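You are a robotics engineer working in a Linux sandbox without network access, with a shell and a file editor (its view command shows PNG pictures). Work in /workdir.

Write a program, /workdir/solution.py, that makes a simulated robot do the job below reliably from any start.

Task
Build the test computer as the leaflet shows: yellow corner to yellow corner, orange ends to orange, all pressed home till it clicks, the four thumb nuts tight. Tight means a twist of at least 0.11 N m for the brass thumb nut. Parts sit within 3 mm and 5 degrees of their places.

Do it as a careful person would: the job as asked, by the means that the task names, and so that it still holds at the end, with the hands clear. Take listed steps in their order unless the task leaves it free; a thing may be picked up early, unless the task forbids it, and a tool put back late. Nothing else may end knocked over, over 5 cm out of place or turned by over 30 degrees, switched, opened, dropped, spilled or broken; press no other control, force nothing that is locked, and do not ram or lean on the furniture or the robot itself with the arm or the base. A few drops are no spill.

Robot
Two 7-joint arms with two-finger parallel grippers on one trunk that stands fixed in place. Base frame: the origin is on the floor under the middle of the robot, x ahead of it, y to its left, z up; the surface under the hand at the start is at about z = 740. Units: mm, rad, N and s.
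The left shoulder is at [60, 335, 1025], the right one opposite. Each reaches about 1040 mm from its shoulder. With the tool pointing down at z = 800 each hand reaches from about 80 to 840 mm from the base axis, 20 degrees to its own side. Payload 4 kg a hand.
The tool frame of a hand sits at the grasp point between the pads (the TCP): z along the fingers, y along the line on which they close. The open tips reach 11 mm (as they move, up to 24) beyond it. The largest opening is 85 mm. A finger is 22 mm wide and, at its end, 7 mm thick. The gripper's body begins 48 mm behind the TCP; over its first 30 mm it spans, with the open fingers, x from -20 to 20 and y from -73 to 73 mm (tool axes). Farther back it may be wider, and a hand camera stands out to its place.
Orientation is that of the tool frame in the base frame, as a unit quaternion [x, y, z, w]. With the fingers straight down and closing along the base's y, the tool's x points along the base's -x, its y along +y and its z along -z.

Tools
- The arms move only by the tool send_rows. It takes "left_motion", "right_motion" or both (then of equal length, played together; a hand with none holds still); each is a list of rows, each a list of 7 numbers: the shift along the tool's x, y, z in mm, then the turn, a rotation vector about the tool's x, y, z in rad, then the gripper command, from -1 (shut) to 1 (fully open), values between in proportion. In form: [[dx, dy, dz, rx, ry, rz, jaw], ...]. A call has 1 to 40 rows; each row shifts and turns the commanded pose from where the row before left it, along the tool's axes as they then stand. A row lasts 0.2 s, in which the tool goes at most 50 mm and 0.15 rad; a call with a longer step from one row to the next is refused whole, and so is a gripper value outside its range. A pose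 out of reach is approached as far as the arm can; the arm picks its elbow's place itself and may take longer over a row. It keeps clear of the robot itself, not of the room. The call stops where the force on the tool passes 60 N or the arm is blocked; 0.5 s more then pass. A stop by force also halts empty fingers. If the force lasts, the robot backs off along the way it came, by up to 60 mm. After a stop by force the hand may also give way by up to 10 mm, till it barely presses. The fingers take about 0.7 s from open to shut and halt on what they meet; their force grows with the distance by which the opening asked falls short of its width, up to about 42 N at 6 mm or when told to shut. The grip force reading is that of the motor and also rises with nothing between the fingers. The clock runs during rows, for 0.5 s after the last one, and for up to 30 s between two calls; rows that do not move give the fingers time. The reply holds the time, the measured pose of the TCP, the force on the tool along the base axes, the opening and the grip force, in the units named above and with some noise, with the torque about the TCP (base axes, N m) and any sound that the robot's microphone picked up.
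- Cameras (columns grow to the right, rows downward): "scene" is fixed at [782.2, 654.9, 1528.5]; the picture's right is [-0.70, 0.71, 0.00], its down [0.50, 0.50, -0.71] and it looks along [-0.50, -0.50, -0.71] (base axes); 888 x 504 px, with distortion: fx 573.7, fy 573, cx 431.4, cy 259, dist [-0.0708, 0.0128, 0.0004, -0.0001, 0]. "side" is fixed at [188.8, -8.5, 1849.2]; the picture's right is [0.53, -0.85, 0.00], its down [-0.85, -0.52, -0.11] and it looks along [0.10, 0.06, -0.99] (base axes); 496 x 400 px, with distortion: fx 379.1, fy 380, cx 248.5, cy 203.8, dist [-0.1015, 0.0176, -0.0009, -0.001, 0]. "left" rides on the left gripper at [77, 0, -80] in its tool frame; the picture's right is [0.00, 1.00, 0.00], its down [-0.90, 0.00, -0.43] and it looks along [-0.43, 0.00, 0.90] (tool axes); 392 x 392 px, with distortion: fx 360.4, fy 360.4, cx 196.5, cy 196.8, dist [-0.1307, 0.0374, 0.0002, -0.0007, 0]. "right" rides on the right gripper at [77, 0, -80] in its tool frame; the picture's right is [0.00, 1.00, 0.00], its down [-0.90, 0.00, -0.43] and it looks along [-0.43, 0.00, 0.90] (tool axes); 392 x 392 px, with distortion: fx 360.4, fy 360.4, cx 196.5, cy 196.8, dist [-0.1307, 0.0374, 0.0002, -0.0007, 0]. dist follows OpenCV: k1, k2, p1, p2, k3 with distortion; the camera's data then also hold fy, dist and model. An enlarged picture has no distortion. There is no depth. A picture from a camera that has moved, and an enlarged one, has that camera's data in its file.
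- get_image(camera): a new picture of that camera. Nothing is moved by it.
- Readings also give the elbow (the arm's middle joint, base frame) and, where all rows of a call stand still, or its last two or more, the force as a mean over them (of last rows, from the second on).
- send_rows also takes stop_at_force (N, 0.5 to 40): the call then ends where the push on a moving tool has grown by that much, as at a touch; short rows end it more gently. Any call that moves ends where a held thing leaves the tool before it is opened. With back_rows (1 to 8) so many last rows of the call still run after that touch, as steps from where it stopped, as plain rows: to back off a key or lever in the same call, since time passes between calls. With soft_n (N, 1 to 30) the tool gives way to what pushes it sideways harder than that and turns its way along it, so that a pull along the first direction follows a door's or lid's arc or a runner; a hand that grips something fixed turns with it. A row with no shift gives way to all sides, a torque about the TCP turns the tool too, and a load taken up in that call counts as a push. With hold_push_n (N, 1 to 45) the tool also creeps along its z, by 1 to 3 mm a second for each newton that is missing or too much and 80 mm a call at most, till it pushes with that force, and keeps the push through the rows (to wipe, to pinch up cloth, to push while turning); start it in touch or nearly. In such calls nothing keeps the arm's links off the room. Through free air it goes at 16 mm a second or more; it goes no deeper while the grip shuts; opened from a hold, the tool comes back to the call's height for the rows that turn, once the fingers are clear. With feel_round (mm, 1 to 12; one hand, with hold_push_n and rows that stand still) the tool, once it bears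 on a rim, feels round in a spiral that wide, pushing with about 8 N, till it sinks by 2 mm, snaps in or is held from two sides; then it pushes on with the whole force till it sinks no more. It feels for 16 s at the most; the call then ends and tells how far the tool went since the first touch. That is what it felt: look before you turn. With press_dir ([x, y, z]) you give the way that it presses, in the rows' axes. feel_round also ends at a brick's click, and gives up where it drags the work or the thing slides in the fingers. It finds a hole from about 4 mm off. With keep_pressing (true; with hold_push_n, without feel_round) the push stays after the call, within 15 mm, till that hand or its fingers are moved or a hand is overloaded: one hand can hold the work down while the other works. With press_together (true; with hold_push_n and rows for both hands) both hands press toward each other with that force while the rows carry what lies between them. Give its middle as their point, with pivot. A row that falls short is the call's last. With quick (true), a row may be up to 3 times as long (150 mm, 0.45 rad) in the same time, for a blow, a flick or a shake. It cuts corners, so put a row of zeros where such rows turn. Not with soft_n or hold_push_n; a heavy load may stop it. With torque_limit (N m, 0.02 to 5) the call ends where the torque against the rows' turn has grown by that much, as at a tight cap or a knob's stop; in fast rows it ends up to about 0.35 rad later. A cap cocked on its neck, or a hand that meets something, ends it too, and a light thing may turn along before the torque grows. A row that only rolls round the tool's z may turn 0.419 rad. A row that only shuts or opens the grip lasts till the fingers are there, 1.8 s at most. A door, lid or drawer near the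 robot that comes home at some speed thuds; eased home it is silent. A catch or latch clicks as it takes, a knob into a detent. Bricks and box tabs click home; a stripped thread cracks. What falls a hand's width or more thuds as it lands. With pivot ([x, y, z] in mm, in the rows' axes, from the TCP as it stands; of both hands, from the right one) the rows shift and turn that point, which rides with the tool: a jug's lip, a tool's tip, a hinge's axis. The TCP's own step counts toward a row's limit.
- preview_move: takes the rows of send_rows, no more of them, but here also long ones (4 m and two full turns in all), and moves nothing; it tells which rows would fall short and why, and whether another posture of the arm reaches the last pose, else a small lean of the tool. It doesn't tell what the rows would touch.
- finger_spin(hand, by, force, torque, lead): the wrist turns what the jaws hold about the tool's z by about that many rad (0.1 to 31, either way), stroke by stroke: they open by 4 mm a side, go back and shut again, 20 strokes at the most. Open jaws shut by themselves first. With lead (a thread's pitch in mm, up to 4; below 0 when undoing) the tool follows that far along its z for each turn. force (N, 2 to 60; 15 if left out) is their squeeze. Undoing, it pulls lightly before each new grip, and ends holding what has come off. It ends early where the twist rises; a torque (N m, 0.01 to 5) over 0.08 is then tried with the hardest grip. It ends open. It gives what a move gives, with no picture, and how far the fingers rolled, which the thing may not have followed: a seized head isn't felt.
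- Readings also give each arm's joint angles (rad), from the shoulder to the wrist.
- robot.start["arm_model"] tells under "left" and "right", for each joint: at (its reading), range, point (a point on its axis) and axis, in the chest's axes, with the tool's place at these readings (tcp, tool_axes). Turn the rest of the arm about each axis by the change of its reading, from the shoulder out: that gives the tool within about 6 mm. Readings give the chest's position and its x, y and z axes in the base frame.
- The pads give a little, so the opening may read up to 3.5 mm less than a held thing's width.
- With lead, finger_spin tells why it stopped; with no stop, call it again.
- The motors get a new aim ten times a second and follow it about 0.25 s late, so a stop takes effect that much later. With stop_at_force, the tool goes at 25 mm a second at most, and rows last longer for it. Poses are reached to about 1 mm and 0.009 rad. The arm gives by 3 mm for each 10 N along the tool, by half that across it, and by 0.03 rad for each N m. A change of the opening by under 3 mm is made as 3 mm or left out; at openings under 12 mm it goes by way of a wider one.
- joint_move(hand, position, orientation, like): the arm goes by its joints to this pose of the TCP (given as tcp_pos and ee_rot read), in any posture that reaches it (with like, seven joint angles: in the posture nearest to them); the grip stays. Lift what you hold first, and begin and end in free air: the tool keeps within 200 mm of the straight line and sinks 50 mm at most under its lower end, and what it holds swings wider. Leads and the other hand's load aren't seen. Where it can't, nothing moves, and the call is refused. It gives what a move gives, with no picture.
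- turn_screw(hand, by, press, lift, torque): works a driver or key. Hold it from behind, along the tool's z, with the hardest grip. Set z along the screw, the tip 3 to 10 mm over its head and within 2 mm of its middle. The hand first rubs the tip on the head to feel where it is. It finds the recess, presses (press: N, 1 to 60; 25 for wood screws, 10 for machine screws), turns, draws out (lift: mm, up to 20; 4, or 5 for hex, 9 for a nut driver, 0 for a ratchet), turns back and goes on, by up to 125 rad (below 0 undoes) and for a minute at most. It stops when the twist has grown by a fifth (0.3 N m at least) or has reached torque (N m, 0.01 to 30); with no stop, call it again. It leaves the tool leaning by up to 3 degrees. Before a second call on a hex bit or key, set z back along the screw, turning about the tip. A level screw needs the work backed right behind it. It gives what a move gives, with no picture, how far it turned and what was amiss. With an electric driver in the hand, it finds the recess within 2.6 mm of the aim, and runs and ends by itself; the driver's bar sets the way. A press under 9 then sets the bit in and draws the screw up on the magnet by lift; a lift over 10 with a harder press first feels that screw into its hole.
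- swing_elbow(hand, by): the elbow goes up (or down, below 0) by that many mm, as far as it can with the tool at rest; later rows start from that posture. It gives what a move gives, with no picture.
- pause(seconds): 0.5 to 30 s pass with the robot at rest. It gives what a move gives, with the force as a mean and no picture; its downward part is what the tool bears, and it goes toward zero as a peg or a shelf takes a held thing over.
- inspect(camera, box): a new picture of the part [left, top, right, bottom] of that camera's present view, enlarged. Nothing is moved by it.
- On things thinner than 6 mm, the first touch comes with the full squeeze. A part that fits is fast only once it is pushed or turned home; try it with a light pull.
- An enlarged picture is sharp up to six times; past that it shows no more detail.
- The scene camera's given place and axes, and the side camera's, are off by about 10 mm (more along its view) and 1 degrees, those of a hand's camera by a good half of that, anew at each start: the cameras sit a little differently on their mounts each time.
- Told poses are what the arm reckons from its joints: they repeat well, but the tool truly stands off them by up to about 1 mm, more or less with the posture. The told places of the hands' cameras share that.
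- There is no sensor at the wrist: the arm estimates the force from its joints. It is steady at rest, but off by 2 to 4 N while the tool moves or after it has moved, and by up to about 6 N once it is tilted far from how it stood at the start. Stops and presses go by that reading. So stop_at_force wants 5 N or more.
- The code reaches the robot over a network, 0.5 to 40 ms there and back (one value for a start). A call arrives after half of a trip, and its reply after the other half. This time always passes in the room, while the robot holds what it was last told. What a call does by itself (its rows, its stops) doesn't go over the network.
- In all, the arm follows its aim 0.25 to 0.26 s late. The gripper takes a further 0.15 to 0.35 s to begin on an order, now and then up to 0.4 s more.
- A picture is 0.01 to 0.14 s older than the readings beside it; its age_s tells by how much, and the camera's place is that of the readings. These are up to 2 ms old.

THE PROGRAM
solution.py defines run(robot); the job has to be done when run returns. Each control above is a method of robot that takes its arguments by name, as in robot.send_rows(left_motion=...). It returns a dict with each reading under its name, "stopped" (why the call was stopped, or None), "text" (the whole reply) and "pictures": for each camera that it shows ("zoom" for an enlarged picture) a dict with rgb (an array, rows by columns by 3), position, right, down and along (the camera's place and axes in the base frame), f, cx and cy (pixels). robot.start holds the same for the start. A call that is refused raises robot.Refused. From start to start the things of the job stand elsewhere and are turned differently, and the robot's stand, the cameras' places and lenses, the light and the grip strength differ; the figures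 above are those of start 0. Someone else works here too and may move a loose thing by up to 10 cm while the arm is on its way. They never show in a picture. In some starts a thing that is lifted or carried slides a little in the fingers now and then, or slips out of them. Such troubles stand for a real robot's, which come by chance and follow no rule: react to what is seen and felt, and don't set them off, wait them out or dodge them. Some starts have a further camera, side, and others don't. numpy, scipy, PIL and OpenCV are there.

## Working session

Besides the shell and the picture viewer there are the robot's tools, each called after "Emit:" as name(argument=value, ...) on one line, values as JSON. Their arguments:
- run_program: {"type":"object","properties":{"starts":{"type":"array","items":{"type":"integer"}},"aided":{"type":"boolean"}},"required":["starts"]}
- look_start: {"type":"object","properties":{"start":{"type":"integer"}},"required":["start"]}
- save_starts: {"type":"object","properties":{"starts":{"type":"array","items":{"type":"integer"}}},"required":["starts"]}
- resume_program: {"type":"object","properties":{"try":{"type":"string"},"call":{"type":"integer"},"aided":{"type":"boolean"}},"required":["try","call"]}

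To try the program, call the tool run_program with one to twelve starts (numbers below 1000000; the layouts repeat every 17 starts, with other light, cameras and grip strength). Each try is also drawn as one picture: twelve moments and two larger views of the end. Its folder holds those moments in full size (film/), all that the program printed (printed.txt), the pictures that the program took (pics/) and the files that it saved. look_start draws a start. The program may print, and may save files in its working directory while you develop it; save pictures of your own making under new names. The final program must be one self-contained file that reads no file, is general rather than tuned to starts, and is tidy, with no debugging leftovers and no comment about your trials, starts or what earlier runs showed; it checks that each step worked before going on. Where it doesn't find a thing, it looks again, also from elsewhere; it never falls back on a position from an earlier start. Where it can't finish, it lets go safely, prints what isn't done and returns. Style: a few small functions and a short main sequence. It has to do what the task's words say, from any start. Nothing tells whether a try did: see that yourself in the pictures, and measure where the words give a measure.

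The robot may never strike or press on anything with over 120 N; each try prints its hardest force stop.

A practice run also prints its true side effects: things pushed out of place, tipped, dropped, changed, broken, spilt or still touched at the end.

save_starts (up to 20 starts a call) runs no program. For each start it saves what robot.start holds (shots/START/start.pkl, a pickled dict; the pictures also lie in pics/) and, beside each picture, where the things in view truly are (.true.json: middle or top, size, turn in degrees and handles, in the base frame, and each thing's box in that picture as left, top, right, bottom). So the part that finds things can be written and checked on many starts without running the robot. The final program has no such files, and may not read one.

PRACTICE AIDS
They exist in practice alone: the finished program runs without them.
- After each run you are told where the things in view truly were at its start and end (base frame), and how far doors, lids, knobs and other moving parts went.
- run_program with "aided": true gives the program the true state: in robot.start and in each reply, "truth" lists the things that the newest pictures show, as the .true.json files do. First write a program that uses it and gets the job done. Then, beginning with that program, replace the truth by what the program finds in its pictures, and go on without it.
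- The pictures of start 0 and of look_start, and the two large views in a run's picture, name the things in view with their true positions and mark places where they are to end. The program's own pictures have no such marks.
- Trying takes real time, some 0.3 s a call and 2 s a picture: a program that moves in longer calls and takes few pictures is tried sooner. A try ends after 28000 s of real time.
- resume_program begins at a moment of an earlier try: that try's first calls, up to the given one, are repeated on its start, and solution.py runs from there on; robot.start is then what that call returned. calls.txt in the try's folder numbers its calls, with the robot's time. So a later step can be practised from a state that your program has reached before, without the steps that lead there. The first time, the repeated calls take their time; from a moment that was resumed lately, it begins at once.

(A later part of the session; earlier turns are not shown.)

```bash
cd /workdir; cat w/src/e_bench.py w/src/f_find.py
```

```text
# ---------------------------------------------------------------- the bench and the ways across it

BRUSH = 1.2  # by how much a fingertip may brush the mat or the table
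ALOFT = 895  # the height from which an empty hand passes over the tallest part


class Bench:
    """What is known so far: the frame of the seated board, the parts and the hands."""

    def __init__(self, robot):
        self.link = Link(robot)
        self.hands = [Hand(self.link, side) for side in ("left", "right")]
        self.parts, self.frame = kit_parts(), None
        self.leaflet = LEAFLET_STRIP, shift(200, 0, TABLE) @ turn("y", -66)
        self.board, self.active, self.before = self.parts[0], None, None
        for hand in self.hands:
            self.other(hand).barred = np.vstack([hand.arm.limbs(REST), BERTH.at(hand.arm.forward(REST)[0])])

    def other(self, hand):
        return self.hands[hand is self.hands[0]]

    def plate(self):
        return self.board.pose if self.board.seated else self.frame

    def things(self, *without):
        """Solids with their poses: the furnishings and the parts that lie or sit somewhere."""
        known = [(TRUNK, SAME)] + [(p.solid, p.pose) for p in self.parts if p.pose is not None and p not in without]
        if self.frame is None:
            return known + [(UNSEEN, SAME)]
        fixed = (HOLDERS, SAME), (FLOORING, shift(z=-BRUSH)), (FURNITURE, SAME), self.leaflet
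        return known + [(PLATE, self.plate())] + [(solid, self.frame @ T) for solid, T in fixed]

    def carried(self, *without):
        return [(solid, hand.tool() @ T) for hand in self.hands for solid, T in hand.load(hand.part not in without)]

    def obstacles(self, *without):
        return np.vstack([solid.at(T) for solid, T in self.things(*without)])

    def goals(self, part):
        return [self.plate() @ part.seat @ turn("z", degrees) for degrees in part.turns]

    def goal(self, part, near):
        return min(self.goals(part), key=lambda goal: apart(goal, near)[1])

    def in_place(self, part, T):
        """Whether a part at T sits in its place, though it may not be fast yet."""
        offset = inv(self.goal(part, T)) @ T
        yaw, tilt = apart(SAME, offset)[1] * (part.solid is not NUT), 180 - slant(offset)
        return np.linalg.norm(offset[:2, 3]) < 2.5 and offset[2, 3] < 2.5 + NUT_REST * (part.solid is NUT) and max(yaw, tilt) < 4

    def likelihood(self, part, T):
        """A factor for how well a part can be at T: neither sunk into a known thing nor afloat."""
        solid, berths = part.solid, self.goals(part) + [self.frame @ part.home @ turn("z", a) for a in ROUND if part.home is not None]
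        if any(distance < 5 and angle < 20 for distance, angle in (apart(T, berth) for berth in berths)):
            return 1
        points = carry(T, np.vstack([solid.edge_points(solid.edges, T[:3, 3]), solid.patches[0]]))
        sunk = np.any([other.hides(*(carry(inv(P), points + (0, 0, z)) for z in (1.2, 14)), -0.5) for other, P in self.things(part)], axis=0).mean()
        return 0.3 if sunk > 0.4 else 0.6 if sunk > 0.04 or gaps(solid.at(T), self.obstacles(part))[0] > 4 else 1

    def screens(self, hand, point, radius, *without):
        """The pieces of known things that may hide a ball round the point from the hand's camera."""
        eye, near = (hand.tool() @ hand.mount)[:3, 3], []
        for solid, T in self.things(*without) + self.carried(*without):
            start, end = carry(inv(T), [eye, point])
            line = np.linspace(start, end, 12)[:, None]
            away = np.linalg.norm(np.maximum(np.abs(line - solid.pieces[:, :3]) - solid.pieces[:, 3:6], 0), axis=2)
            close = (away < np.linspace(10, radius + 10, 12)[:, None]).any(0)
            if close.any() and solid not in (FLOORING, FURNITURE, UNSEEN, WRIST, *without):
                near.append((Solid(solid.pieces[close]), T))
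        return near

    def look(self, hand, point, radius, *without):
        return hand.look(point, radius, self.screens(hand, point, radius * 1.4, *without))


def clearance(T, obstacles, load):
    return min(gaps(solid.at(T @ place), obstacles)[0] - 6 * (solid is WRIST) for solid, place in load)


def room(hand, T, obstacles, load, q=None, own=3):
    """The least gap round the load and the arm with the tool at T; below zero if out of reach."""
    gap = clearance(T, obstacles, load)
    if gap > -1:
        q = hand.arm.solve(T) if q is None else q
        gap = -99 if q is None else min(gap, gaps(hand.arm.limbs(q), obstacles[own:])[0] - 10)
    return gap


def posture(hand, T, obstacles):
    """The joint angles at T, if there, backed off and raised the arm is clear of things and of the other's resting place."""
    for P in (T @ shift(z=-50), hand.arm.raised(T, 40), T):
        q = hand.arm.solve(P)
        if q is None or q[0] > 1.25:
            return None
        limbs = hand.arm.limbs(q)
        if gaps(limbs, obstacles[3:]) < 12 or gaps(np.vstack([limbs, WRIST.at(P)]), hand.barred) < 20:
            return None
    return q


def effort(hand, *postures):
    """How much the arm has to swing to go through these postures, and to reach across the trunk."""
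    swings = np.abs(np.diff([hand.read("joint angles"), *postures], axis=0)).max(1)
    return swings.sum() + 15 * sum(max(q[0] - 0.55, 0) for q in postures)


def line(A, B, step=15):
    v = untwist(inv(A) @ B)
    return [A @ twist(v * s) for s in np.linspace(0, 1, int(max(np.linalg.norm(v[:3]), 150 * np.linalg.norm(v[3:])) / step) + 2)[1:]]


def route(bench, hand, T, margin):
    """Tool poses that lead to T, by that margin over whatever is in between; None if there is no such way."""
    start, load, q, obstacles = hand.tool(), hand.load(), hand.read("joint angles"), bench.obstacles()
    other, ends = bench.other(hand).boxes(), ((start, q), (T, hand.arm.solve(T)))
    tight = [min(room(hand, P, obstacles, load, angles), 10) - 1 for P, angles in ends]
    parted = min(margin, *(room(hand, P, other, load, angles, 0) - 1 for P, angles in ends))

    def free(P, angles, need=None):
        need = need or min(margin, *(gap + max(apart(P, end)[0] - 15, 0) / 8 for gap, end in zip(tight, (start, T))))
        return room(hand, P, obstacles, load, angles) > need and room(hand, P, other, load, angles, 0) > parted

    aloft = ALOFT if not hand.part and apart(start, T)[0] > 100 else 0
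    for level in sorted(min(start[2, 3], T[2, 3]) + np.arange(0, 360, 20), key=lambda level: level < aloft) if tight[1] > -2 else ():
        A, B = (hand.arm.raised(P, max(level - P[2, 3], 0)) for P in (start, T))
        qa, qb = q if level <= start[2, 3] else hand.arm.solve(A), hand.arm.solve(B)
        if qa is not None and qb is not None:
            across = hand.arm.sweep(A, qa, B, qb)
            plumb = [(P, qa, min(tight[0], 2.5)) for P in line(start, A)] + [(P, qb, min(tight[1], 2.5)) for P in line(B, T)]
            if all(free(*step) for step in across + plumb):
                return [A, *(P for P, _ in across), T]
    return None


def pass_to(bench, hand, T):
    """Take the tool toward T, slowly if the only way is narrow; tells whether there was a way."""
    for margin, stride in ((20, 48), (6, 15)):
        if way := route(bench, hand, T, margin):
            hand.cross(way, stride)
            return True
    return False


def park(bench, hand):
    """Take the hand to its resting place; tells whether it went there."""
    return apart(hand.tool(), hand.resting_place())[0] > 20 and pass_to(bench, hand, hand.resting_place())


def travel(bench, hand, T):
    """Bring the tool to T through free air, with the other arm out of the way unless it holds something."""
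    if hand.arm.solve(T) is None:
        raise Trouble(f"out of the {hand.side} arm's reach")
    bench.active = hand
    if not bench.other(hand).part:
        park(bench, bench.other(hand))
    if room(hand, T, bench.other(hand).boxes(), hand.load(), own=0) < 2:
        raise Trouble("the other arm is in the way")
    for _ in range(3):
        if not (pass_to(bench, hand, T) or park(bench, hand) and pass_to(bench, hand, T)):
            raise Trouble(f"no free way for the {hand.side} arm")
        distance, angle = apart(hand.tool(), T)
        if distance < 3 and angle < 2:
            return
    raise Trouble(f"the {hand.side} arm did not arrive")


# ---------------------------------------------------------------- finding things

SEEN, RECOGNISED, CLEAR, SURE = 0.28, 0.36, 0.43, 0.6  # scores of a fit
STATIONS = [(x, y, MAT) for x in (-110, 130) for y in (-330, -110, 110, 330)]
Clue = collections.namedtuple("Clue", "area colour spot rise")


def fit_mount(hand):
    """How the camera sits on the gripper, from the look of the open fingers; with the score of that fit."""
    views = [hand.look(carry(hand.tool(), (4, side * 45, -6)), 26) for side in (-1, 1)]
    for view in views:
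        view.pose = SAME
    found = [inv(MOUNT) @ PAD_AXES]
    for depth, reach, cell in ((24, 12, 0.8), (4, 2, 0.4)):
        found = search(OPEN_PADS, [shift(z=d) @ found[0] for d in np.linspace(-depth, depth, 25)], views, (reach, reach, 0), cell, 3)
    guesses = [T @ shift(y=along) for T in found for along in (-5, 0, 5)]
    T, score = max((fit(OPEN_PADS, T, views, 1, (10, 10, 10, 2, 2, 2), 0.001, 16) for T in guesses), key=lambda found: found[1])
    return PAD_AXES @ inv(T), score


def calibrate(hand):
    """Roll the hand till its fingers stand out from what is behind them, and learn the camera's place."""
    q, fits = hand.read("joint angles"), []
    hand.follow([], rest=3)
    for roll in np.sign(q[6]) * np.array([1.6, 0.6, -0.4, -1.4, -2.4]):
        fits.append(fit_mount(hand))
        if fits[-1][1] > CLEAR + 0.03:
            break
        hand.follow([hand.arm.forward(np.r_[q[:6], roll])[0]], rest=3)
    hand.mount, score = max(fits, key=lambda found: found[1])
    if score < SEEN:
        raise Trouble(f"the {hand.side} camera does not show its fingers")


def take_post(bench, hand, T):
    """Bring an empty hand to rest at T, with its fingers wide open."""
    travel(bench, hand, T)
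    hand.opening = 85
    hand.follow([], rest=1 + 4 * (hand.read("width") < 80))


def visit(bench, point, distance, bearings, slants, without):
    """Take a camera to a free viewpoint with the point in sight; gives that hand and the bearing it looks toward."""
    obstacles, options = bench.obstacles(), []
    for hand, (rank, degrees), bearing in itertools.product(bench.hands, enumerate(slants), bearings):
        T = viewpoint(point, distance, bearing, degrees)
        q = None if hand.part else hand.arm.solve(T)
        if q is not None:
            options.append((rank + effort(hand, q) + (hand is not bench.active), hand, bearing, T))
    holders = [(solid, hand.tool() @ P) for hand in bench.hands if hand.part for solid, P in hand.load(False)]
    screens = [(solid, inv(P)) for solid, P in bench.things(*without) + holders if solid not in (UNSEEN, FLOORING, *without)]
    for _, hand, bearing, T in sorted(options, key=lambda option: option[0]):
        eye = (T @ hand.mount)[:3, 3]
        hidden = any(solid.hides(*carry(back, [[point + 12 * unit(eye - point)], [eye]]), 2)[0] for solid, back in screens)
        if not hidden and clearance(T, obstacles, bare(0, 85)) > 12 and posture(hand, T, obstacles) is not None:
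            with contextlib.suppress(Trouble):
                take_post(bench, hand, T)
                return hand, bearing
    return None, None


def survey(bench, point, radius, count, *without, slants=(35, 45, 25, 12), bearings=ROUND):
    """Views of a ball round the point from up to count different sides."""
    views = []
    for _ in range(count):
        hand, bearing = visit(bench, point, min(245 + radius, 380), bearings, slants, without)
        if hand is None:
            break
        views.append(bench.look(hand, point, radius, *without))
        bearings = [other for other in bearings if abs((other - bearing + 180) % 360 - 180) > 59]
    return views


def refit(bench, hand, solid, T, loose, reach=1.5, without=(), axes=SAME, focus=None):
    """Look at a solid that is within reach mm of T; gives its fitted pose and the score of the fit."""
    point, radius = focus or (carry(T, solid.middle), solid.radius + reach + 3)
    view, guesses = bench.look(hand, point, radius, *without), [T]
    if axes is SAME and slant(view.pose) > 55:
        axes = view.pose
    if reach > 2:
        tiles = [shift(*axes[:3, :2] @ place) @ T for place in itertools.product((-reach / 1.5, 0, reach / 1.5), repeat=2)]
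        guesses += search(solid, tiles, [view], (reach / 3, reach / 3, 0), reach / 6.1, 3, axes)
    fits = [fit(solid, guess, [view], min(reach, 2), loose, rounds=16, axes=axes) for guess in guesses]
    return max(fits, key=lambda found: found[1] - apart(found[0], T)[0] / 60)


def find_kit(bench):
    """Spot the mat with its holders in a whole picture, then measure the plate from close by."""
    tiles = [shift(x, y, 740 - TABLE) @ turn("z", a) for x in range(240, 720, 70) for y in range(-560, 500, 70) for a in range(-24, 25, 4)]
    for camera, first in sorted(bench.link.robot.start["pictures"].items(), key=lambda item: item[0] != "scene"):
        picture = bench.link.robot.inspect(camera=camera, box=[0, 0, *first["rgb"].shape[1::-1]])["pictures"]["zoom"]
        pose = shift(*picture["position"])
        pose[:3, :3] = np.c_[picture["right"], picture["down"], picture["along"]]
        bench.frame = T = search(KIT, tiles, [View(picture, pose, cast(picture["rgb"]))], (40, 40, 0), 10)[0]
        views = survey(bench, carry(T, (10, -12, -14)), 200, 3, PLATE, HOLDERS)
        for solid, span, cell in ((KIT, 4, 6), (PLATE, 1, 2.5)) if views else ():
            poses = [T @ shift(4 * cell * x, 4 * cell * y, 2 * cell * z) @ turn("z", cell * k / 3)
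                     for x in range(-span, span + 1) for y in range(-span, span + 1) for z in (-1, 0, 1) for k in range(-2, 3)]
            T = search(solid, poses, views, (2 * cell, 2 * cell, 0), cell)[0]
        bench.frame, score = fit(PLATE, T, views, 4, (20, 20, 20, 0.001, 0.001, 5), 0.5, 20)
        if score > CLEAR:
            return
    raise Trouble("the test frame was not found")


def find_leaflet(bench):
    """Narrow the strip behind the mat, which the hands keep out of, down to where the leaflet stands."""
    views = [view for y in (-190, 190) for view in survey(bench, carry(bench.frame, (200, y, TABLE)), 200, 1, LEAFLET_STRIP)]
    guesses = [bench.frame @ shift(235, y, TABLE) @ turn("z", a) @ turn("y", -slope)
               for y in range(-150, 151, 30) for a in range(-10, 11, 2) for slope in range(40, 71, 5)]
    if len(views) == 2:
        T, score = fit(LEAFLET, search(LEAFLET, guesses, views, (40, 16, 0), 4)[0], views, 6, (20, 20, 3, 1, 5, 5), 0.5, 20)
        if score > CLEAR:
            bench.leaflet = LEAFLET_STAND, inv(bench.frame) @ T @ turn("y", -6)


def confirm(bench, part):
    """Look closely whether the part is where it is thought to be; if not, it counts as lost."""
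    solid, views = part.solid, survey(bench, carry(part.pose, part.solid.middle), part.solid.radius + 12, 2, part)
    guesses = [search(solid, [part.pose @ turn("z", degrees + off) for off in (-3, 0, 3)], views, (5, 5, 0), solid.radius / 50 + 0.3)[0]
               for degrees in range(0, 360 // len(part.turns), 90) if views]
    fits = [fit(solid, guess, views, 1.5, (5, 5, 0.2, 3, 3, 5), 0.6) for guess in guesses]
    fits = [(score * colouring(solid, T, views), T) for T, score in fits if score > RECOGNISED]
    score, T = max(fits, key=lambda found: found[0], default=(0, None))
    if score > (SEEN if part.large else RECOGNISED):
        part.pose = T
    else:
        part.lose()


def blobs(view, mask, level, colour):
    """The connected patches of a mask as clues at that height or on a known thing over it, save for specks and thin lines."""
    eye, clues = view.pose[:3, 3], []
    scale = view.f * np.cos(np.radians(slant(view.pose))) / (eye[2] - level)
    mask = cv2.morphologyEx(mask.astype(np.uint8), cv2.MORPH_OPEN, np.ones((int(2.5 * scale) + 1,) * 2, np.uint8))
    _, _, stats, centres = cv2.connectedComponentsWithStats(mask)
    for area, spot in zip(stats[1:, 4] / scale ** 2, view.on_level(centres[1:], level)):
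        rise = (eye - spot) / (eye - spot)[2]
        ladder = spot + np.outer(range(0, 130, 2), rise)
        clues.append(Clue(area, colour, ladder[view.shows(ladder).argmax()], rise))
    return clues


def stains(bench, view, own, parts):
    """Patches of the parts' colours on the mat and the table that no known thing accounts for."""
    view.screens = [(solid, T) for solid, T in bench.things() + own if solid not in (WRIST, FLOORING, HOLDERS)]
    floor, found = bench.frame[2, 3] + TABLE + 5, []
    for colour in {colour for part in parts for colour in part.solid.painted} - {"pale"}:
        mask = view.mask(colour) & (view.mask("grey") | (colour != "black"))
        spots = view.on_level(np.c_[columns, rows], floor)
        mask[rows, columns] = view.shows(spots, 4) & (carry(inv(bench.frame), spots)[:, 0] > TABLE_EDGE + 1)
        found += blobs(view, mask, floor, colour)
    return found


def overlook(bench):
    """A view from above of the test frame, if one is to be had. That stands loose, so what sits on it is placed anew."""
    board, seated = bench.board, [part for part in bench.parts if part.seated]
    views = survey(bench, carry(bench.frame, PLATE.pieces[0, :3]), 165, 1, PLATE, *seated, slants=(4, 15))
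    if views and seated:
        views[0].screens += [(part.solid, part.pose) for part in seated if part is not board]
        guess = search(BOARD, [board.pose @ turn("z", degrees) for degrees in range(-8, 9)], views, (24, 24, 0), 2)[0]
        T, score = fit(BOARD, guess, views, 3, (5, 5, 0.01, 0.01, 0.01, 5), rounds=16)
        slide = T @ inv(board.pose)
        for part in seated if score > RECOGNISED else ():
            part.pose = slide @ part.pose
    return views[0] if views else None


def changes(bench):
    """Patches on the test frame that look other than in the remembered view."""
    before, level, kernel = bench.before, bench.frame[2, 3], np.ones((3, 3), np.uint8)
    take_post(bench, before.hand, before.tool)
    view = before.hand.look(carry(bench.frame, PLATE.pieces[0, :3]), 165, [(part.solid, part.pose) for part in bench.parts if part.seated])
    spots = view.on_level(np.dstack(np.meshgrid(*map(np.arange, view.size))), level + 4)
    new, old = np.sqrt(view.smooth + 4), np.sqrt(sample(before.smooth, before.project(spots)) + 4)
    new *= np.median(old / new, axis=(0, 1))
    mask = np.maximum(new - cv2.dilate(old, kernel), cv2.erode(old, kernel) - new).max(2) > 0.85
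    mask &= np.all(np.abs(carry(inv(bench.frame), spots) - PLATE.pieces[0, :3])[..., :2] < PLATE.pieces[0, 3:5] + 8, axis=2)
    return blobs(view, cv2.morphologyEx(mask.astype(np.uint8), cv2.MORPH_CLOSE, kernel, iterations=3), level, None)


def missing(parts):
    return [part for part in parts if part.pose is None]


def suspects(parts, clue, least):
    """One missing part of each kind that could show as this clue, with at least that share of it in sight."""
    return list({part.solid: part for part in reversed(missing(parts)) if clue.colour in (None, *part.solid.painted)
                 and least < clue.area / np.sort(np.ptp(part.solid.paint(clue.colour), axis=0))[1:].prod() < 3}.values())


def examine(bench, parts, clue, least=RECOGNISED):
    """Look at a clue from several sides. A doubtful find is only noted, in case no better one turns up."""
    radius = max(part.solid.radius for part in parts)
    views = survey(bench, clue.spot + clue.rise * radius / 2, 12 + 1.6 * radius, 3)
    if len(views) > 1:
        T, score, part = max(((*recognise(part, views, clue, bench.likelihood), part) for part in parts), key=lambda found: found[1])
        if score > (SURE if part.troubled else RECOGNISED):
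            part.pose = T
        elif score > max(SEEN if part.large else least, part.guess[0]):
            part.guess = score, T


def comb(bench, parts, least, **sides):
    """Look over the bench for the missing parts, beginning where they last were."""
    places, tried, place = [carry(bench.frame, station) for station in STATIONS], [], None
    hints = [np.r_[carry(part.last, part.solid.middle)[:2], places[0][2]] for part in missing(parts) if part.last is not None]
    while (hints or places) and missing(parts):
        place = hints.pop() if hints else places.pop(np.argmin([np.linalg.norm(other - (other if place is None else place)) for other in places]))
        for view in survey(bench, place, 200, 1, BOARD, PLATE, HOLDERS, **sides):
            own = bench.carried()
            while fresh := [clue for clue in stains(bench, view, own, parts) if suspects(parts, clue, least)
                            and all(np.linalg.norm(clue.spot - other.spot) > 12 for other in tried)]:
                tried.append(min(fresh, key=lambda clue: np.linalg.norm(clue.spot - place) / clue.area))
                examine(bench, suspects(parts, tried[-1], least), tried[-1])


def locate(bench, parts):
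    """Search for the missing parts: where they were left, on the test frame, then all over the bench from several sides."""
    for part in missing(parts):
        if part.last is not None and bench.likelihood(part, part.last) == 1:
            corners = carry(part.last, part.solid.corners)
            examine(bench, [part], Clue(0, None, np.r_[corners.mean(0)[:2], corners[:, 2].min()], np.eye(3)[2]))
    for clue in sorted(changes(bench), key=lambda clue: -clue.area)[:3] if bench.before and missing(parts) else ():
        if suspects(parts, clue, 0.1):
            examine(bench, suspects(parts, clue, 0.1), clue, SEEN)
    for least, slants, bearings in ((0.25, (8, 20, 32), ROUND), (0.15, (30, 20, 40), ROUND[:6]), (0.1, (30, 20, 40), ROUND[6:])):
        comb(bench, parts, least, slants=slants, bearings=bearings)
        for part in missing(parts):
            part.pose = part.guess[1]


def watch(bench):
    """Make sure that the tall loose parts are still where they were, as the hands pass close by them."""
    tall = [part for part in bench.parts if part.solid in (COOLER, FAN, CARD) and part.pose is not None and not part.seated]
    views = tall and survey(bench, np.mean([carry(part.pose, part.solid.middle) for part in tall], axis=0), 200, 1, *tall, slants=(20, 8, 32))
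    for part, view in itertools.product(tall, views):
        view.screens = [(solid, T) for solid, T in bench.things(part) if solid not in (FLOORING, FURNITURE)]
        if fit(part.solid, part.pose, [view], 1.5, (1, 1, 0.1, 1, 1, 1), 0.5)[1] < CLEAR:
            confirm(bench, part)
    locate(bench, tall)


def take_stock(bench):
    """Find all the parts, the tall ones first, so that the hands keep clear of them."""
    for part in bench.parts:
        part.pose = None if part.home is None else bench.frame @ part.home
    for large in (True, False):
        group = [part for part in bench.parts if part.large == large]
        for part in group:
            if part.pose is not None:
                confirm(bench, part)
        locate(bench, group)
```

```bash
cd /workdir; cat w/src/b_models.py; cat w/dev.py
```

```text
# ---------------------------------------------------------------- the gripper, in the tool's frame

def tip_reach(opening):
    return np.sqrt(57.49 ** 2 - (opening / 2 - 5.6) ** 2) - 33


@functools.cache
def fingers(narrow, wide):
    """The room that the fingers take between two openings."""
    near, far, pieces = tip_reach(wide), tip_reach(narrow), [box(40, 138, (-100, -58)), box(30, 60, (-70, -46))]
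    for s in (-1, 1):
        inner, outer = s * narrow / 2, s * wide / 2
        pieces += [box(22, (inner, outer + s * 6.5), (near - 38, far - 3)), box(16, (inner, outer + s * 6.5), (far - 3, far)),
                   box(15, (inner, outer + s * 11), (near - 38, far - 6.5)), box(15, (inner, outer + s * 13.2), (near - 38, far - 9.5)),
                   *(box(width, (inner, s * (wide / 2 + 32 + max(37 - wide / 2, 0) * share)), (-70, far - back))
                     for width, back, share in ((30, 38, 0.15), (38, 54, 0.45), (38, 68, 0.75)))]
    return Solid(pieces)


WRIST = Solid([box(78, 80, (-150, -95)), box((-58, 0), 50, (-122, -82)),
               box((0, 102), 34, (-130, -81)), box(96, 110, (-310, -140)), box((0, 85), 92, (-170, -132))])
SIGHT, SIGHT_PLACE = Solid([box(14, 18, (-130, -28))]), shift(z=20) @ turn("y", -37)
PALM = Solid([box(30, 60, (-70, -36))])
PAD_AXES = turn("x", 90)
OPEN_PADS = Solid([piece for s in (-1, 1) for piece in (
    box(22, (-26.5, 6), (s * 42.6, s * 44.1)), box(22, (-26.5, 6), (s * 44.1, s * 49.1)),
    box(12, (5.9, 11), (s * 42.6, s * 49.1)), *(rod(x, 6, 10, (s * 42.6, s * 49.1)) for x in (-6, 6)))], spacing=0.5)


# ---------------------------------------------------------------- the bench, in the frame of the seated board

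TABLE, MAT, TABLE_EDGE = -38.2, -27.2, -200
STUDS = [(52, -96), (86, 96), (-86, 96), (-86, -68)]
POST = (81.1, -116.1)
PLATE = Solid([box((-107.6, 127.6), (-146.6, 122.6), (-21.6, -13.6)), rod(*POST, 10.6, (-13.6, 79.3)), rod(*POST, 3.7, (79.3, 87.5)),
               *(rod(*stud, 8.4, (-13.6, -1.6)) for stud in STUDS), *(rod(*stud, 3.8, (-1.6, 8.2)) for stud in STUDS)],
              [block(0, y, 121, 41, (-13.6, -13.6)) for y in (-60, 0, 60)], 1.5)
STUD = Solid([rod(0, 0, 3.8, (0, 8.2))], [rod(0, 0, 1.7, (10.4, 10.4))], 0.25)
HOLDERS = Solid([block(x, y, dx, dy, (MAT, MAT + height)) for x, y, dx, dy, height in (
    (-58.2, -207.1, 26, 26, 13.6), (-62.2, -289.1, 48, 48, 15), (-62.2, -372.1, 20, 20, 8.6), (-128.2, -207.1, 18, 36, 9),
    (-128.2, -262.1, 19, 27.5, 10), (-128.2, -317.1, 18, 25.5, 10), (-128.2, -372.1, 20, 27.5, 13), (54.8, -227.1, 44, 44, 8),
    (54.8, -295.1, 95, 40.5, 12), (44.3, -353.1, 148, 20, 14), (44.3, -401.1, 148, 20, 14), (147.5, -274.2, 17, 96, 9.5),
    (59.8, 202.9, 152, 25, 14), (59.8, 332.9, 152, 25, 14), *((-100, y, 4, 4, 3) for y in (183, 236, 291, 347)))])
FLOORING = Solid([box((TABLE_EDGE, 700), 2000, (-100, TABLE)), box((-159.5, 178.5), (-422, 396.5), (TABLE, MAT))])
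KIT = Solid(PLATE.pieces[1:], PLATE.drawn[len(PLATE.pieces):], 4, pink=HOLDERS.pieces, teal=FLOORING.pieces[1:], pale=PLATE.pieces[:1])
FURNITURE = Solid([box((-140, 300), (-730, -488), (TABLE, 17)), box((-140, 300), (-730, -515), (TABLE, 30)), box((-170, 330), (425, 750), (TABLE, 50)),
                   box((-200, 900), (-900, -735), (TABLE, 900)), box((-600, -208), 2000, (-100, -10))])
LEAFLET = Solid([box((0, 297), 420, (-1, 0))], [], 3)
LEAFLET_STAND, LEAFLET_STRIP = (Solid([box((0, 330), width, (-100, 4))]) for width in (432, 720))
UNSEEN = Solid([box((200, 1200), 3000, (700, 900))])
TRUNK = Solid([rod(60, 335, 110, (700, 1080)), rod(60, -335, 110, (700, 1080)), rod(0, 0, 90, (700, 1700))])


# ---------------------------------------------------------------- the parts, each upright with the end that goes in at z = 0

class Grip:
    """A bearing of the tool to a pair of faces, in the part's frame, with the width between them and how little it is liked."""

    def __init__(self, solid, pose, width, face, rolls, cost):
        self.solid, self.pose, self.width, self.face, self.rolls, self.cost = solid, pose, width, face, rolls, cost

    def shifts(self):
        """The shifts along the faces that give the pads a hold, what each costs, and how a push on the part would lever it round."""
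        points, area = self.face
        (x, _, z), tip = carry(inv(self.pose), points).T, tip_reach(self.width)
        depths = z.min() - tip + np.linspace(2, min(np.ptp(z) + 8, 32), 24)
        moves = np.array(list(itertools.product(np.linspace(-1, 1, 13) * (x.max() + 7), [0], depths)))
        outward = np.hypot(np.maximum(np.abs(x - moves[:, :1]) - 6, 0), np.maximum(z - moves[:, 2:] - tip + 5, 0))
        hold = np.clip((4.3 - outward) / 2.3, 1e-6, 1)
        contact, share = area * hold.mean(1), hold / hold.sum(1, keepdims=True)
        costs = 40 / contact + 6 * np.maximum(14 - contact, 0) + np.hypot(share @ x, share @ z) / 8
        levers = np.cross(share @ points, self.pose[:3, 1])[:, 2] ** 2 / (share @ (x ** 2 + z ** 2) - (share @ x) ** 2 - (share @ z) ** 2 + 4)
        gripper = np.vstack([solid.at(self.pose) for solid in (fingers(self.width + 1, self.width + 10), PALM, WRIST)])
        own = self.solid.at(SAME)
        own[:, 3:5] *= 1 - 0.3 * self.solid.pieces[:, 6:]
        fair = (contact > 5) & (gaps(gripper, own, moves @ self.pose[:3, :3].T) > 0.4)
        return moves[fair], costs[fair], levers[fair]


def grips(solid, piece, across, cost=0):
    """Grips all round a piece of the solid that close across z or across a bearing in degrees."""
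    base = shift(*piece[:3]) @ (turn("x", 90) if across == "z" else turn("z", across - 90)) @ DOWN
    half = piece[3:6] * (0, 1, 1) if piece[6] else np.abs(piece[3:6] @ base[:3, :3])
    grid = np.array(list(itertools.product(np.linspace(-0.93, 0.93, 14), [0], np.linspace(-0.93, 0.93, 14))))
    face = carry(base, grid * half), np.maximum(2 * half[::2], 4).prod()
    return [Grip(solid, base @ turn("y", lean) @ turn("z", flip), round(2 * half[1], 1), face, piece[6], cost)
            for lean in range(0, 360, 10) for flip in (0, 180)]


def presses(z, opening=0, step=30):
    """Tool poses with the fingertips on a part's top, each with its opening."""
    return [(shift(z=z + tip_reach(opening)) @ turn("z", bearing) @ DOWN, opening) for bearing in range(0, 360, step)]


TRIAL, GENTLE, FIRM = 19, 25, 34  # forces that show whether a part gives way, and that press a small or a stiff one home


class Part:
    """Seat is its place on the board, travel how far it slides in, home where its holder keeps it; with presses it clicks in."""

    def __init__(self, name, solid, holds, seat, travel, home=None, turns=(0, 180), presses=(), force=FIRM):
        self.name, self.solid, self.travel, self.turns, self.presses, self.force = name, solid, travel, turns, presses, force
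        self.seat, self.home = shift(*seat), home and shift(*home)
        self.pose, self.last, self.seated, self.large = None, None, False, solid.radius > 50
        self.guess, self.troubled = (0, None), False
        self.grips = [grip for hold in holds for grip in grips(solid, *hold)]

    def tire_of(self, used):
        """Make the grips from that side less liked, so that further attempts come to differ."""
        for grip in self.grips:
            grip.cost += 1.2 * (grip.pose[:3, 2] @ used.pose[:3, 2] > 0.96)

    def lose(self):
        self.last, self.pose, self.guess = self.last if self.pose is None else self.pose, None, (0, None)


ROUND = range(0, 360, 30)
NUT_REST = 4.7  # the height over its seat at which a nut comes to rest on its stud
BOARD = Solid(
    [block(-35.5, -92.6, 114.5, 23.4, (0, 32.5)), block(-34.2, -68.1, 84.5, 16.1, (0, 20.3)),
     block(-22, -5, 50.1, 50.1, (0, 3)), block(-84, 20, 9.6, 17.1, (0, 9.6)), block(47, -25, 8.7, 17.1, (0, 6.6)),
     block(40, -62, 6.4, 25, (0, 5.9)), block(47, 15, 18.1, 16.1, (0, 4)), block(72, -14.5, 7.8, 89.2, (0, 11)),
     block(83, 66, 7.7, 15.1, (0, 6.6)), block(-16, 97, 52.2, 10.2, (0, 12.5)), block(-27, -51.5, 78, 8, (0, 5)),
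     *(rod(x, -5, 11.1, (0, 8)) for x in (-62, 18)), *(rod(47, y, 8.5, (0, 4)) for y in (1, 29)),
     *(block(-7, y, 144, 6.7, (0, 7)) for y in (54, 63.5, 73, 82.5)), *(rod(x, -42, 6, (0, 7)) for x in range(-62, 9, 10))],
    [block(-22, -5, 36.2, 36.2, (3.1, 3.1)), block(-22, -5, 16, 12, (3.1, 3.1)), *(rod(*stud, 4.6, (0, 0)) for stud in STUDS)], 1.2,
    green=[box(190, 210, (-1.6, 0))])
NUT = Solid([], [rod(0, 0, 4.4, (14, 14))], 0.4, gold=[rod(0, 0, 15, (5, 14)), rod(0, 0, 9.5, (0, 5))])
PROCESSOR = Solid([], [], 0.6, gold=[block(-12.5, 12.5, 5, 5, (5, 5))], green=[box(40, 40, (0, 1.3))], pale=[box(31.7, 31.7, (1.3, 5))])
FRAME = Solid([box(56.8, 56.8, (0, 6.8))], [box(34.7, 34.7, (6.8, 6.8))], 0.8,
              red=[piece for s in (-23, 23) for z in (0, 6.8) for piece in (block(s, 0, 10, 56, (z, z)), block(0, s, 56, 10, (z, z)))])
HEAT_SINK = Solid([rod(0, y, 3.4, (0, 4)) for y in (-14, 14)], [], 0.8,
                  blue=[box(26, 36, (4, 7)), *(block(x, 0, 1.6, 36, (7, 18)) for x in np.linspace(-12.2, 12.2, 7))])
WIRELESS = Solid([], [], 0.5, gold=[box(1.0, 19.6, (0, 5.9))], pale=[box(8.3, 29.7, (5.9, 33.4))])
SECURITY = Solid([box(3, 11.6, (0, 6.5))], [], 0.4, red=[box(5.6, 15.4, (6.5, 27.7))])
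BEEPER = Solid([], [rod(0, 0, 2.6, (23.7, 23.7))], 0.4, black=[rod(0, 0, 11.8, (14, 23.5)), box(5.1, 11, (6.1, 14)), box(2.5, 10, (0, 6.1))])
BOOT_STICK = Solid([], [], 0.5, gold=[box(7.5, 16.4, (9.4, 46.7))], pale=[box(4.4, 12, (0, 9.4))])
MEMORY = Solid([], [], 1.0, orange=[box((-66.5, -50), 6, (6, 35))], pale=[box((-50, 66.3), 6, (6, 35))], gold=[box(129, 1.3, (0, 6))])
COOLER = Solid(
    [box(84, 40.2, (37.5, 107.9)), box(92, 13.4, (15, 17)), *(rod(x, y, 5.9, (20, 109.6)) for x in (-28, 28) for y in (-12, 12)),
     *(piece for x in (-40, 40) for piece in (rod(x, 0, 4.2, (0.5, 15)), rod(x, 0, 8.6, (17, 23))))], [], 1.2,
    orange=[box(34, 34, (5.9, 14))],
    black=[box(88, (20, 48.7), (29, 32)), *(piece for s in (-1, 1) for piece in (block(s * 42.8, 34.3, 2.4, 28.8, (32, 68)), block(s * 38.6, 47.5, 10.8, 2.4, (32, 68))))])
FAN = Solid([box(79.6, 25, (0, 79.6))], [], 1.0, orange=[box(32.2, 20, (79.6, 81.4))])
CARD = Solid([box((-1.6, 18.4), (-88.6, -87.6), (1.5, 77.2)), box((-1.6, 18.4), (-109.2, -87.6), (76.2, 77.2))], [rod(9.1, -101.6, 5.7, (77.2, 77.2))], 1.2,
             gold=[box(1.6, 80, (0, 8))], blue=[box(1.6, (-88.6, 60.5), (8, 66.5))], black=[box((0.8, 16.3), (-71.1, 51.1), (14.9, 65))])


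def kit_parts():
    """The parts in the leaflet's order, each with the pieces by which it may be held and the ways across them."""
    def nut(x, y, z):
        holds = [(rod(0, 0, 16, (5, 14)), a) for a in range(0, 180, 15)] + [(box(6.6, 6.6, (0, 14)), "z")]
        return Part("thumb nut", NUT, holds, (x, y, z), 9, turns=ROUND)

    def memory(y, home):
        holds = [(box(110, 6, (20, 35)), 90), *((block(x, 0, 30, 1.3, (0, 35)), "z") for x in (-45, 0, 45))]
        return Part("memory module", MEMORY, holds, (-5, y, 1.5), 6, (44.8, home, MAT), (0,), presses(35))

    def module(name, solid, seat, travel, home, force=GENTLE):
        plug, body = sorted(solid.pieces, key=lambda piece: piece[2])
        top = body[2] + body[5]
        upper = box(*2 * body[3:5], (top - 18, top))
        holds = [(upper, 0), (upper, 90, 1), (box(*2 * plug[3:5], (0, top)), "z", 1)]
        return Part(name, solid, holds, seat, travel, home, presses=presses(top), force=force)

    fins, rim = box(84, 40.2, (74, 107.9)), box(79.6, 25, (56, 79.6))
    return [
        Part("mainboard", BOARD, [(block(-20, -92.6, 30, 23.4, (19, 32.5)), 90)], (0, 0, 0), 10, (59.8, 267.9, -11.6), (0,)),
        *(nut(*stud, 0) for stud in STUDS[:3]),
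        Part("processor", PROCESSOR, [(piece, a, cost) for piece, cost in zip(PROCESSOR.pieces, (4, 0)) for a in (0, 90)],
             (-22, -5, 3), 3, (-58.2, -207.1, -13.6), (0,)),
        Part("socket frame", FRAME, [(FRAME.pieces[0], a) for a in (0, 90)], (-22, -5, 0.5), 5, (-62.2, -289.1, -17.2),
             (0, 90, 180, 270), presses(6.8, 39, 90)),
        Part("chipset heat sink", HEAT_SINK, [(box(26, 36, (4, 18)), a, cost) for a, cost in ((0, 0), (90, 0.5), ("z", 2))],
             (47, 15, 0), 4, (-62.2, -372.1, -22.6), presses=presses(18)),
        module("wireless module", WIRELESS, (40, -62, 0.3), 6, (-128.2, -207.1, -23.2)),
        module("security module", SECURITY, (47, -25, 0.5), 6, (-128.2, -262.1, -23.2)),
        Part("beeper module", BEEPER, [(BEEPER.pieces[0], a) for a in range(0, 180, 15)] + [(box(2.5, 10, (0, 23.5)), "z", 1)]
             + [(BEEPER.pieces[1], a, 2) for a in (0, 90)], (83, 66, 0.5), 6, (-128.2, -317.1, -23.2), presses=presses(23.5), force=GENTLE),
        module("boot stick", BOOT_STICK, (-84, 20, 0.5), 9, (-128.2, -372.1, -23.2), FIRM),
        memory(63.8, -353.1), memory(83.2, -401.1),
        Part("tower cooler", COOLER, [(fins, 90), (fins, 0)], (-22, -5, 2.4), 6, (54.8, -227.1, -25.2), (0,), presses(108)),
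        Part("cooler fan", FAN, [(rim, 0), (rim, 90)], (-22, 28.3, 33.8), 80, (54.8, -295.1, MAT), presses=presses(81.4)),
        Part("video card", CARD, [(box((-0.8, 16.3), (-65, 35), (45, 65)), 0), *((block(0, y, 1.6, 24, (0, 66.5)), "z") for y in (-28, 28)),
                                  *((block(10, y, 12, 30, (14.9, 65)), "z") for y in (-55, 35))],
             (72.4, -14.5, 2), 9, (147.5, -274.2, MAT), (0,), presses(66.5)),
        nut(*POST, 79.3)]


import pickle, time, os, sys, glob, traceback, resource
SKIP_TIGHT, STOP_AT, ONLY, CHECKPOINTS, DROPS, WALL, BEGUN = False, 99, None, True, (), 100, time.time()
FORCE_DRAG = 0
LOG, RAW, META = open('log.txt', 'w'), open('raw.txt', 'w'), open('meta.pkl', 'wb')
DEG = np.array([1, 1, 1, 57.2958, 57.2958, 57.2958])
CALLS, CLOCK, STATE = [0], [0.0], {}
def note(*a):
    with np.printoptions(precision=1, suppress=True, linewidth=220):
        print('[%d %.0f c%.0f]' % (CALLS[0], CLOCK[0], time.process_time()), *[round(float(x), 2) if isinstance(x, (float, np.floating)) else x for x in a], file=LOG, flush=True)
def dv(T): return untwist(T) * DEG
def record(**k): pickle.dump(k, META); META.flush()
START = int(os.getcwd().split('start')[-1].split('_')[0]) if 'start' in os.getcwd() else 0
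class Spy:
    def __init__(self, robot, start=None):
        self._r, self.start, self.Refused = robot, start or robot.start, robot.Refused
    def __getattr__(self, name):
        f = getattr(self._r, name)
        def call(**k):
            CALLS[0] += 1
            r = f(**k)
            CLOCK[0] = r.get('time_s', CLOCK[0])
            if name not in ('inspect', 'get_image'):
                side = k.get('hand') or ('left' if 'left_motion' in k else 'right')
                opts = {a: b for a, b in k.items() if 'motion' not in a}
                rows = k.get(side + '_motion', ())
                extra = [l for l in r['text'].split('\n') if l.strip() and not l.startswith(('left_', 'right_', 'time_s', 'chest'))]
                print('[%d %.1f]' % (CALLS[0], CLOCK[0]), name, side[0], len(rows), opts or '', r[side + '_tcp_pos'], 'F', r[side + '_ft_force'], 'M', r[side + '_torque'], 'w', r[side + '_width'], r[side + '_grip_force'], 'q', r[side + '_joint angles'], *extra, file=RAW, flush=True)
                if r.get('heard'): note('    heard', r['heard'])
                if name == 'finger_spin': note('    spin', r['stopped'], *[e[:300] for e in extra])
                if r['stopped'] and 'stop_at_force' not in k and name != 'finger_spin': note('    STOPPED', name, r['stopped'])
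            return r
        return call
def checkpoint(bench, label=''):
    if not CHECKPOINTS: return
    st = dict(label=label, start=bench.link.robot.start, frame=bench.frame, leaflet=(sname(bench.leaflet[0]), bench.leaflet[1]), active=bench.active and bench.active.side,
              parts=[{k: v for k, v in vars(p).items() if k in ('pose', 'seated', 'last')} for p in bench.parts],
              hands=[dict(mount=h.mount, opening=h.opening, white=h.white) for h in bench.hands])
    st['start'] = {k: ({c: {a: (b if a != 'rgb' else np.broadcast_to(np.uint8([[[100, 100, 100]]]), b.shape[:2] + (3,))[:, :, :]) for a, b in p.items()} for c, p in v.items() if c != 'x'} if k == 'pictures' else v) for k, v in st['start'].items()}
    bench.link.act('pause', seconds=0.5)
    st['calls'], st['time'] = CALLS[0], bench.link.readings['time_s']
    import gzip; pickle.dump(st, gzip.open('state_%d_%.2f.pkl' % (CALLS[0], st['time']), 'wb'))
    note('CHECKPOINT', label, 'call', CALLS[0], 'MB', resource.getrusage(0).ru_maxrss // 1000)
_Bench = Bench
def Bench(robot):
    import gzip
    t = robot.start['time_s']
    STATE['resumed'] = t >= 1
    if t < 1:
        STATE['bench'] = _Bench(Spy(robot)); return STATE['bench']
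    found = sorted(glob.glob('/workdir/runs/*_start%d/state_*.pkl' % START) + glob.glob('/workdir/runs/*_start%d_*/state_*.pkl' % START), key=lambda f: (round(abs(float(f.split('_')[-1][:-4]) - t), 1), -os.path.getmtime(f)))
    st = pickle.load(gzip.open(found[0], 'rb'))
    note('resumed', found[0], t)
    bench = STATE['bench'] = _Bench(Spy(robot, st['start']))
    bench.link.readings, bench.frame, CALLS[0] = robot.start, st['frame'], st['calls']
    for p, d in zip(bench.parts, st['parts']): vars(p).update(d)
    for h, d in zip(bench.hands, st['hands']): vars(h).update(d)
    bench.leaflet = globals()[st['leaflet'][0]], st['leaflet'][1]
    bench.active = next((h for h in bench.hands if h.side == st['active']), None)
    return bench
def sname(solid): return next((k for k, v in globals().items() if v is solid and k.isupper()), '?')
def kit(T):
    f = STATE['bench'].frame
    return T if f is None else inv(f) @ T
def brief(T): return '%s tilt %.0f' % (np.round(kit(T)[:3, 3], 1), np.degrees(np.arccos(np.clip(T[2, 2], -1, 1))))
def wrap(name, owner=None):
    def deco(g):
        f = getattr(owner, name) if owner else globals()[name]
        h = lambda *a, **k: g(f, *a, **k)
        setattr(owner, name, h) if owner else globals().__setitem__(name, h)
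    return deco
def caller(n=3):
    return sys._getframe(n).f_code.co_name
@wrap('look', Hand)
def _(f, hand, point, radius, screens=()):
    v = f(hand, point, radius, screens); v.call = CALLS[0]; STATE['view'] = v
    record(view=v.call, pose=v.pose, tool=v.tool, white=hand.white, side=hand.side, screens=[(s.pieces, T) for s, T in screens], point=point, radius=radius, width=float(hand.read('width')))
    return v
def draw(label, solid, T, views, score=0, **more):
    record(label='%d_%s' % (CALLS[0], label), solid=sname(solid), T=T, views=[getattr(v, 'call', None) for v in views], score=score, **more)
@wrap('__init__', Trouble)
def _(f, self, *a):
    f(self, *a); note('  TROUBLE', caller(), *a)
@wrap('refit')
def _(f, bench, hand, solid, T, loose, reach=1.5, without=(), axes=SAME, focus=None):
    P, sc = f(bench, hand, solid, T, loose, reach, without, axes, focus)
    m = carry(P, solid.middle) - carry(T, solid.middle)
    note('  refit', caller(), sname(solid), 'moved', m @ axes[:3, :3], dv(P @ inv(T))[3:] @ axes[:3, :3], 'score', sc)
    draw(caller() + '_' + sname(solid), solid, P, [STATE['view']], sc, T0=T)
    return P, sc
@wrap('survey')
def _(f, *a, **k):
    STATE['views'] = v = f(*a, **k)
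    if len(v) < a[3]: note('  survey', caller(), 'got', len(v), 'of', a[3])
    return v
@wrap('fit_mount')
def _(f, hand):
    M, sc = f(hand); note('mount', hand.side, dv(inv(MOUNT) @ M), sc); return M, sc
@wrap('calibrate')
def _(f, hand):
    if not STATE['resumed']: f(hand)
@wrap('find_kit')
def _(f, bench):
    if not STATE['resumed']:
        f(bench); note('kit', dv(bench.frame)); draw('kit', PLATE, bench.frame, STATE['views'])
@wrap('find_leaflet')
def _(f, bench):
    if not STATE['resumed']:
        f(bench); T = bench.leaflet[1]; note('leaflet', sname(bench.leaflet[0]), T[:3, 3], Rotation.from_matrix(T[:3, :3]).as_euler('ZYX', True), STATE['fits'][-1][1])
@wrap('take_stock')
def _(f, bench):
    if not STATE['resumed']:
        f(bench); note('STOCK', [p.name for p in bench.parts if p.pose is None])
        record(stock=[p.pose for p in bench.parts], frame=bench.frame, leaflet=(sname(bench.leaflet[0]), bench.leaflet[1]))
@wrap('fit')
def _(f, solid, T, views, *a, **k):
    r = f(solid, T, views, *a, **k); STATE.setdefault('fits', []).append(r); STATE['fits'] = STATE['fits'][-5:]; STATE['fitviews'] = views
    if caller(2) == 'watch': STATE['watch'].append('%s %.2f' % (sname(solid), r[1]))
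    return r
@wrap('confirm')
def _(f, bench, part):
    T = part.pose; STATE['fits'] = []; f(bench, part)
    P, sc = max(STATE['fits'], key=lambda r: r[1], default=(T, 0))
    note('confirm', part.name, 'LOST' if part.pose is None else dv(inv(T) @ part.pose), sc)
    draw('confirm_' + sname(part.solid), part.solid, P if part.pose is None else part.pose, STATE['views'], sc, T0=T)
@wrap('recognise')
def _(f, part, views, clue, likelihood):
    T, sc = f(part, views, clue, likelihood)
    note('  recognise', part.name, clue.colour, '%.0f' % clue.area, np.round(carry(inv(STATE['bench'].frame), clue.spot)[:2]), len(views), 'views', sc, 'L', likelihood(part, T), brief(T), 'mid', carry(T, part.solid.middle))
    draw('recognise_' + sname(part.solid), part.solid, T, views, sc, clue=tuple(clue))
    return T, sc
def smove(m): return 'DRAG %s %s' % (m.hand.side, brief(m.goal)) if m.grip is None else '%s cost %.1f w %.0f open %.0f/%.0f slant at goal %.0f' % (m.hand.side, m.cost, m.grip.width, m.opening, m.release, slant(m.goal @ m.place))
@wrap('plan', Planner)
def _(f, self):
    if FORCE_DRAG and getattr(self.part, 'dropped', 0) and self.part.dropped < FORCE_DRAG + 1 and (ways := list(itertools.islice(self.by_nudge(self.part.pose), 20))):
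        self.part.dropped += 1; moves, ready = ways[-1][1:]
    else: moves, ready = f(self)
    note('  plan', self.part.name, brief(self.part.pose), 'ready' if ready else 'DETOUR', 'slant %.0f' % slant(self.part.pose @ moves[0].place), *map(smove, moves))
    return moves, ready
@wrap('feel', Hand)
def _(f, hand, T, force, stride=1.2):
    r = f(hand, T, force, stride)
    if 'ins' in STATE: STATE['ins'].append('feel:%s' % np.round((hand.tool() - STATE['T'])[:3, 3], 1))
    elif r or caller() not in ('grasp', 'take', '<genexpr>'): note('    feel', caller(), force, r, 'short by', (hand.tool() - T)[:3, 3], 'F', hand.read('ft_force'))
    return r
@wrap('check_hold')
def _(f, bench, hand, doubt):
    was = hand.held; STATE['fits'] = []
    try: f(bench, hand, doubt)
    finally:
        if hand.part and STATE['fits']:
            side = len(STATE['fits']) > 2
            P, sc = max(STATE['fits'][-5:], key=lambda r: r[1]); m = hand.part.solid.middle
            free = '' if side else 'free %s %.2f/%.2f' % (np.round(dv(inv(hand.tool()) @ STATE['fits'][0][0] @ inv(was))[3:], 1), STATE['fits'][0][1], STATE['fits'][1][1])
            note('  side check' if side else '  hold', len(STATE['fitviews']), 'views', sc, carry(hand.held, m) - carry(was, m), dv(hand.held @ inv(was))[3:], free)
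            draw(('side_' if side else 'check_hold_') + sname(hand.part.solid), hand.part.solid, hand.tool() @ hand.held, STATE['fitviews'], sc, T0=hand.tool() @ was)
@wrap('grasp')
def _(f, bench, part, move):
    f(bench, part, move); note('  grasped', part.name, 'width', float(move.hand.read('width')), 'of', move.grip.width)
@wrap('place')
def _(f, bench, hand):
    part = hand.part
    if part.name in DROPS and not hasattr(part, 'dropped'):
        part.dropped = True; dev_drop(bench, hand)
    c = bench.link.clicks; f(bench, hand); note('  placed, clicks', bench.link.clicks - c)
def dev_drop(bench, hand):
    rng, part = np.random.default_rng(START * 100 + bench.parts.index(hand.part)), hand.part
    goal = bench.goal(part, hand.move.goal)
    for _ in range(20):
        xy, a = rng.uniform((-70, -70), (70, 80)), rng.uniform(0, 6.28)
        d = np.array([np.cos(a), np.sin(a), 0]) * 25
        for z in range(30, 200, 10):
            T = shift(*(carry(bench.frame, (*xy, z)) - goal[:3, 3])) @ goal @ inv(hand.held)
            if min(clearance(shift(*d * k) @ T, bench.obstacles(), hand.load() + bare(0, 85)) for k in (-2, 0, 2)) > 22: break
        if posture(hand, T, bench.obstacles()) is not None: break
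    travel(bench, hand, shift(*-2 * d) @ T); hand.follow([])
    step = list(map(float, d @ hand.tool()[:3, :3])) + [0, 0, 0]
    part.last, hand.part, hand.opening = T @ hand.held, None, min(hand.move.grip.width + 25, 85)
    hand.send([step] * 4)
    note('  DEV DROP', part.name, brief(part.last))
    raise Trouble('dev drop')
@wrap('insert')
def _(f, hand, T, firmly):
    STATE['ins'], STATE['T'] = [], T
    try: return f(hand, T, firmly)
    finally: note('    insert', *STATE.pop('ins'))
@wrap('try_spots')
def _(f, hand, T, doubt):
    r = f(hand, T, doubt); note('   spots', r); return r
@wrap('comes_free', Hand)
def _(f, hand):
    t = hand.tare; r = f(hand); d = hand.read('ft_force')[2] - t
    if not r or d < -7: note('   comes_free', r, d)
    return r
@wrap('push', Hand)
def _(f, hand, force):
    c = hand.link.clicks; f(hand, force)
    if 'ins' in STATE: STATE['ins'].append('%d:%s F%.0f%s' % (force, np.round((hand.tool() - STATE['T'])[:3, 3], 1), hand.read('ft_force')[2], '*' * (hand.link.clicks - c)))
@wrap('changes')
def _(f, bench):
    r = f(bench); note('  changes', bench.before.call, STATE['view'].call, [(round(c.area), *np.round(carry(inv(bench.frame), c.spot)[:2]).tolist()) for c in r]); return r
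@wrap('route')
def _(f, bench, hand, T, margin):
    r = f(bench, hand, T, margin)
    if margin < 20: note('  narrow route', hand.side, bool(r), sys._getframe(4).f_code.co_name, sys._getframe(5).f_code.co_name)
    if time.time() - BEGUN > WALL * 60: note('WALL LIMIT'); print('WALL LIMIT'); raise SystemExit
    return r
@wrap('overlook')
def _(f, bench):
    was = bench.plate(); STATE['fits'] = []; r = f(bench)
    if STATE['fits']: note('  overlook', r.hand.side, dv(inv(was) @ bench.plate())[[0, 1, 5]], 'at', dv(inv(bench.frame) @ bench.plate())[[0, 1, 5]], STATE['fits'][-1][1])
    return r
@wrap('put_away')
def _(f, bench, hand):
    note('  put_away', hand.part.name); f(bench, hand)
@wrap('withdraw')
def _(f, hand, opening):
    if hand.part: note('  release', hand.part.name, brief(hand.tool() @ hand.held), 'F', hand.read('ft_force'), 'w', float(hand.read('width')))
    f(hand, opening)
@wrap('watch')
def _(f, bench):
    STATE['watch'] = []; f(bench); note('  watch', *STATE.pop('watch'))
@wrap('tighten')
def _(f, bench, nut):
    if not SKIP_TIGHT: f(bench, nut); note('  tight')
@wrap('build_in')
def _(f, bench, part):
    k = bench.parts.index(part)
    if part.seated or (ONLY and k not in ONLY): return
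    checkpoint(bench, 'before %d %s' % (k, part.name))
    if k >= STOP_AT: raise SystemExit
    f(bench, part)
@wrap('run')
def _(f, robot):
    try: f(robot)
    except SystemExit: pass
    except Exception: note(traceback.format_exc()); print('CRASH', traceback.format_exc()[-300:])
    note('END MB', resource.getrusage(0).ru_maxrss // 1000)
```

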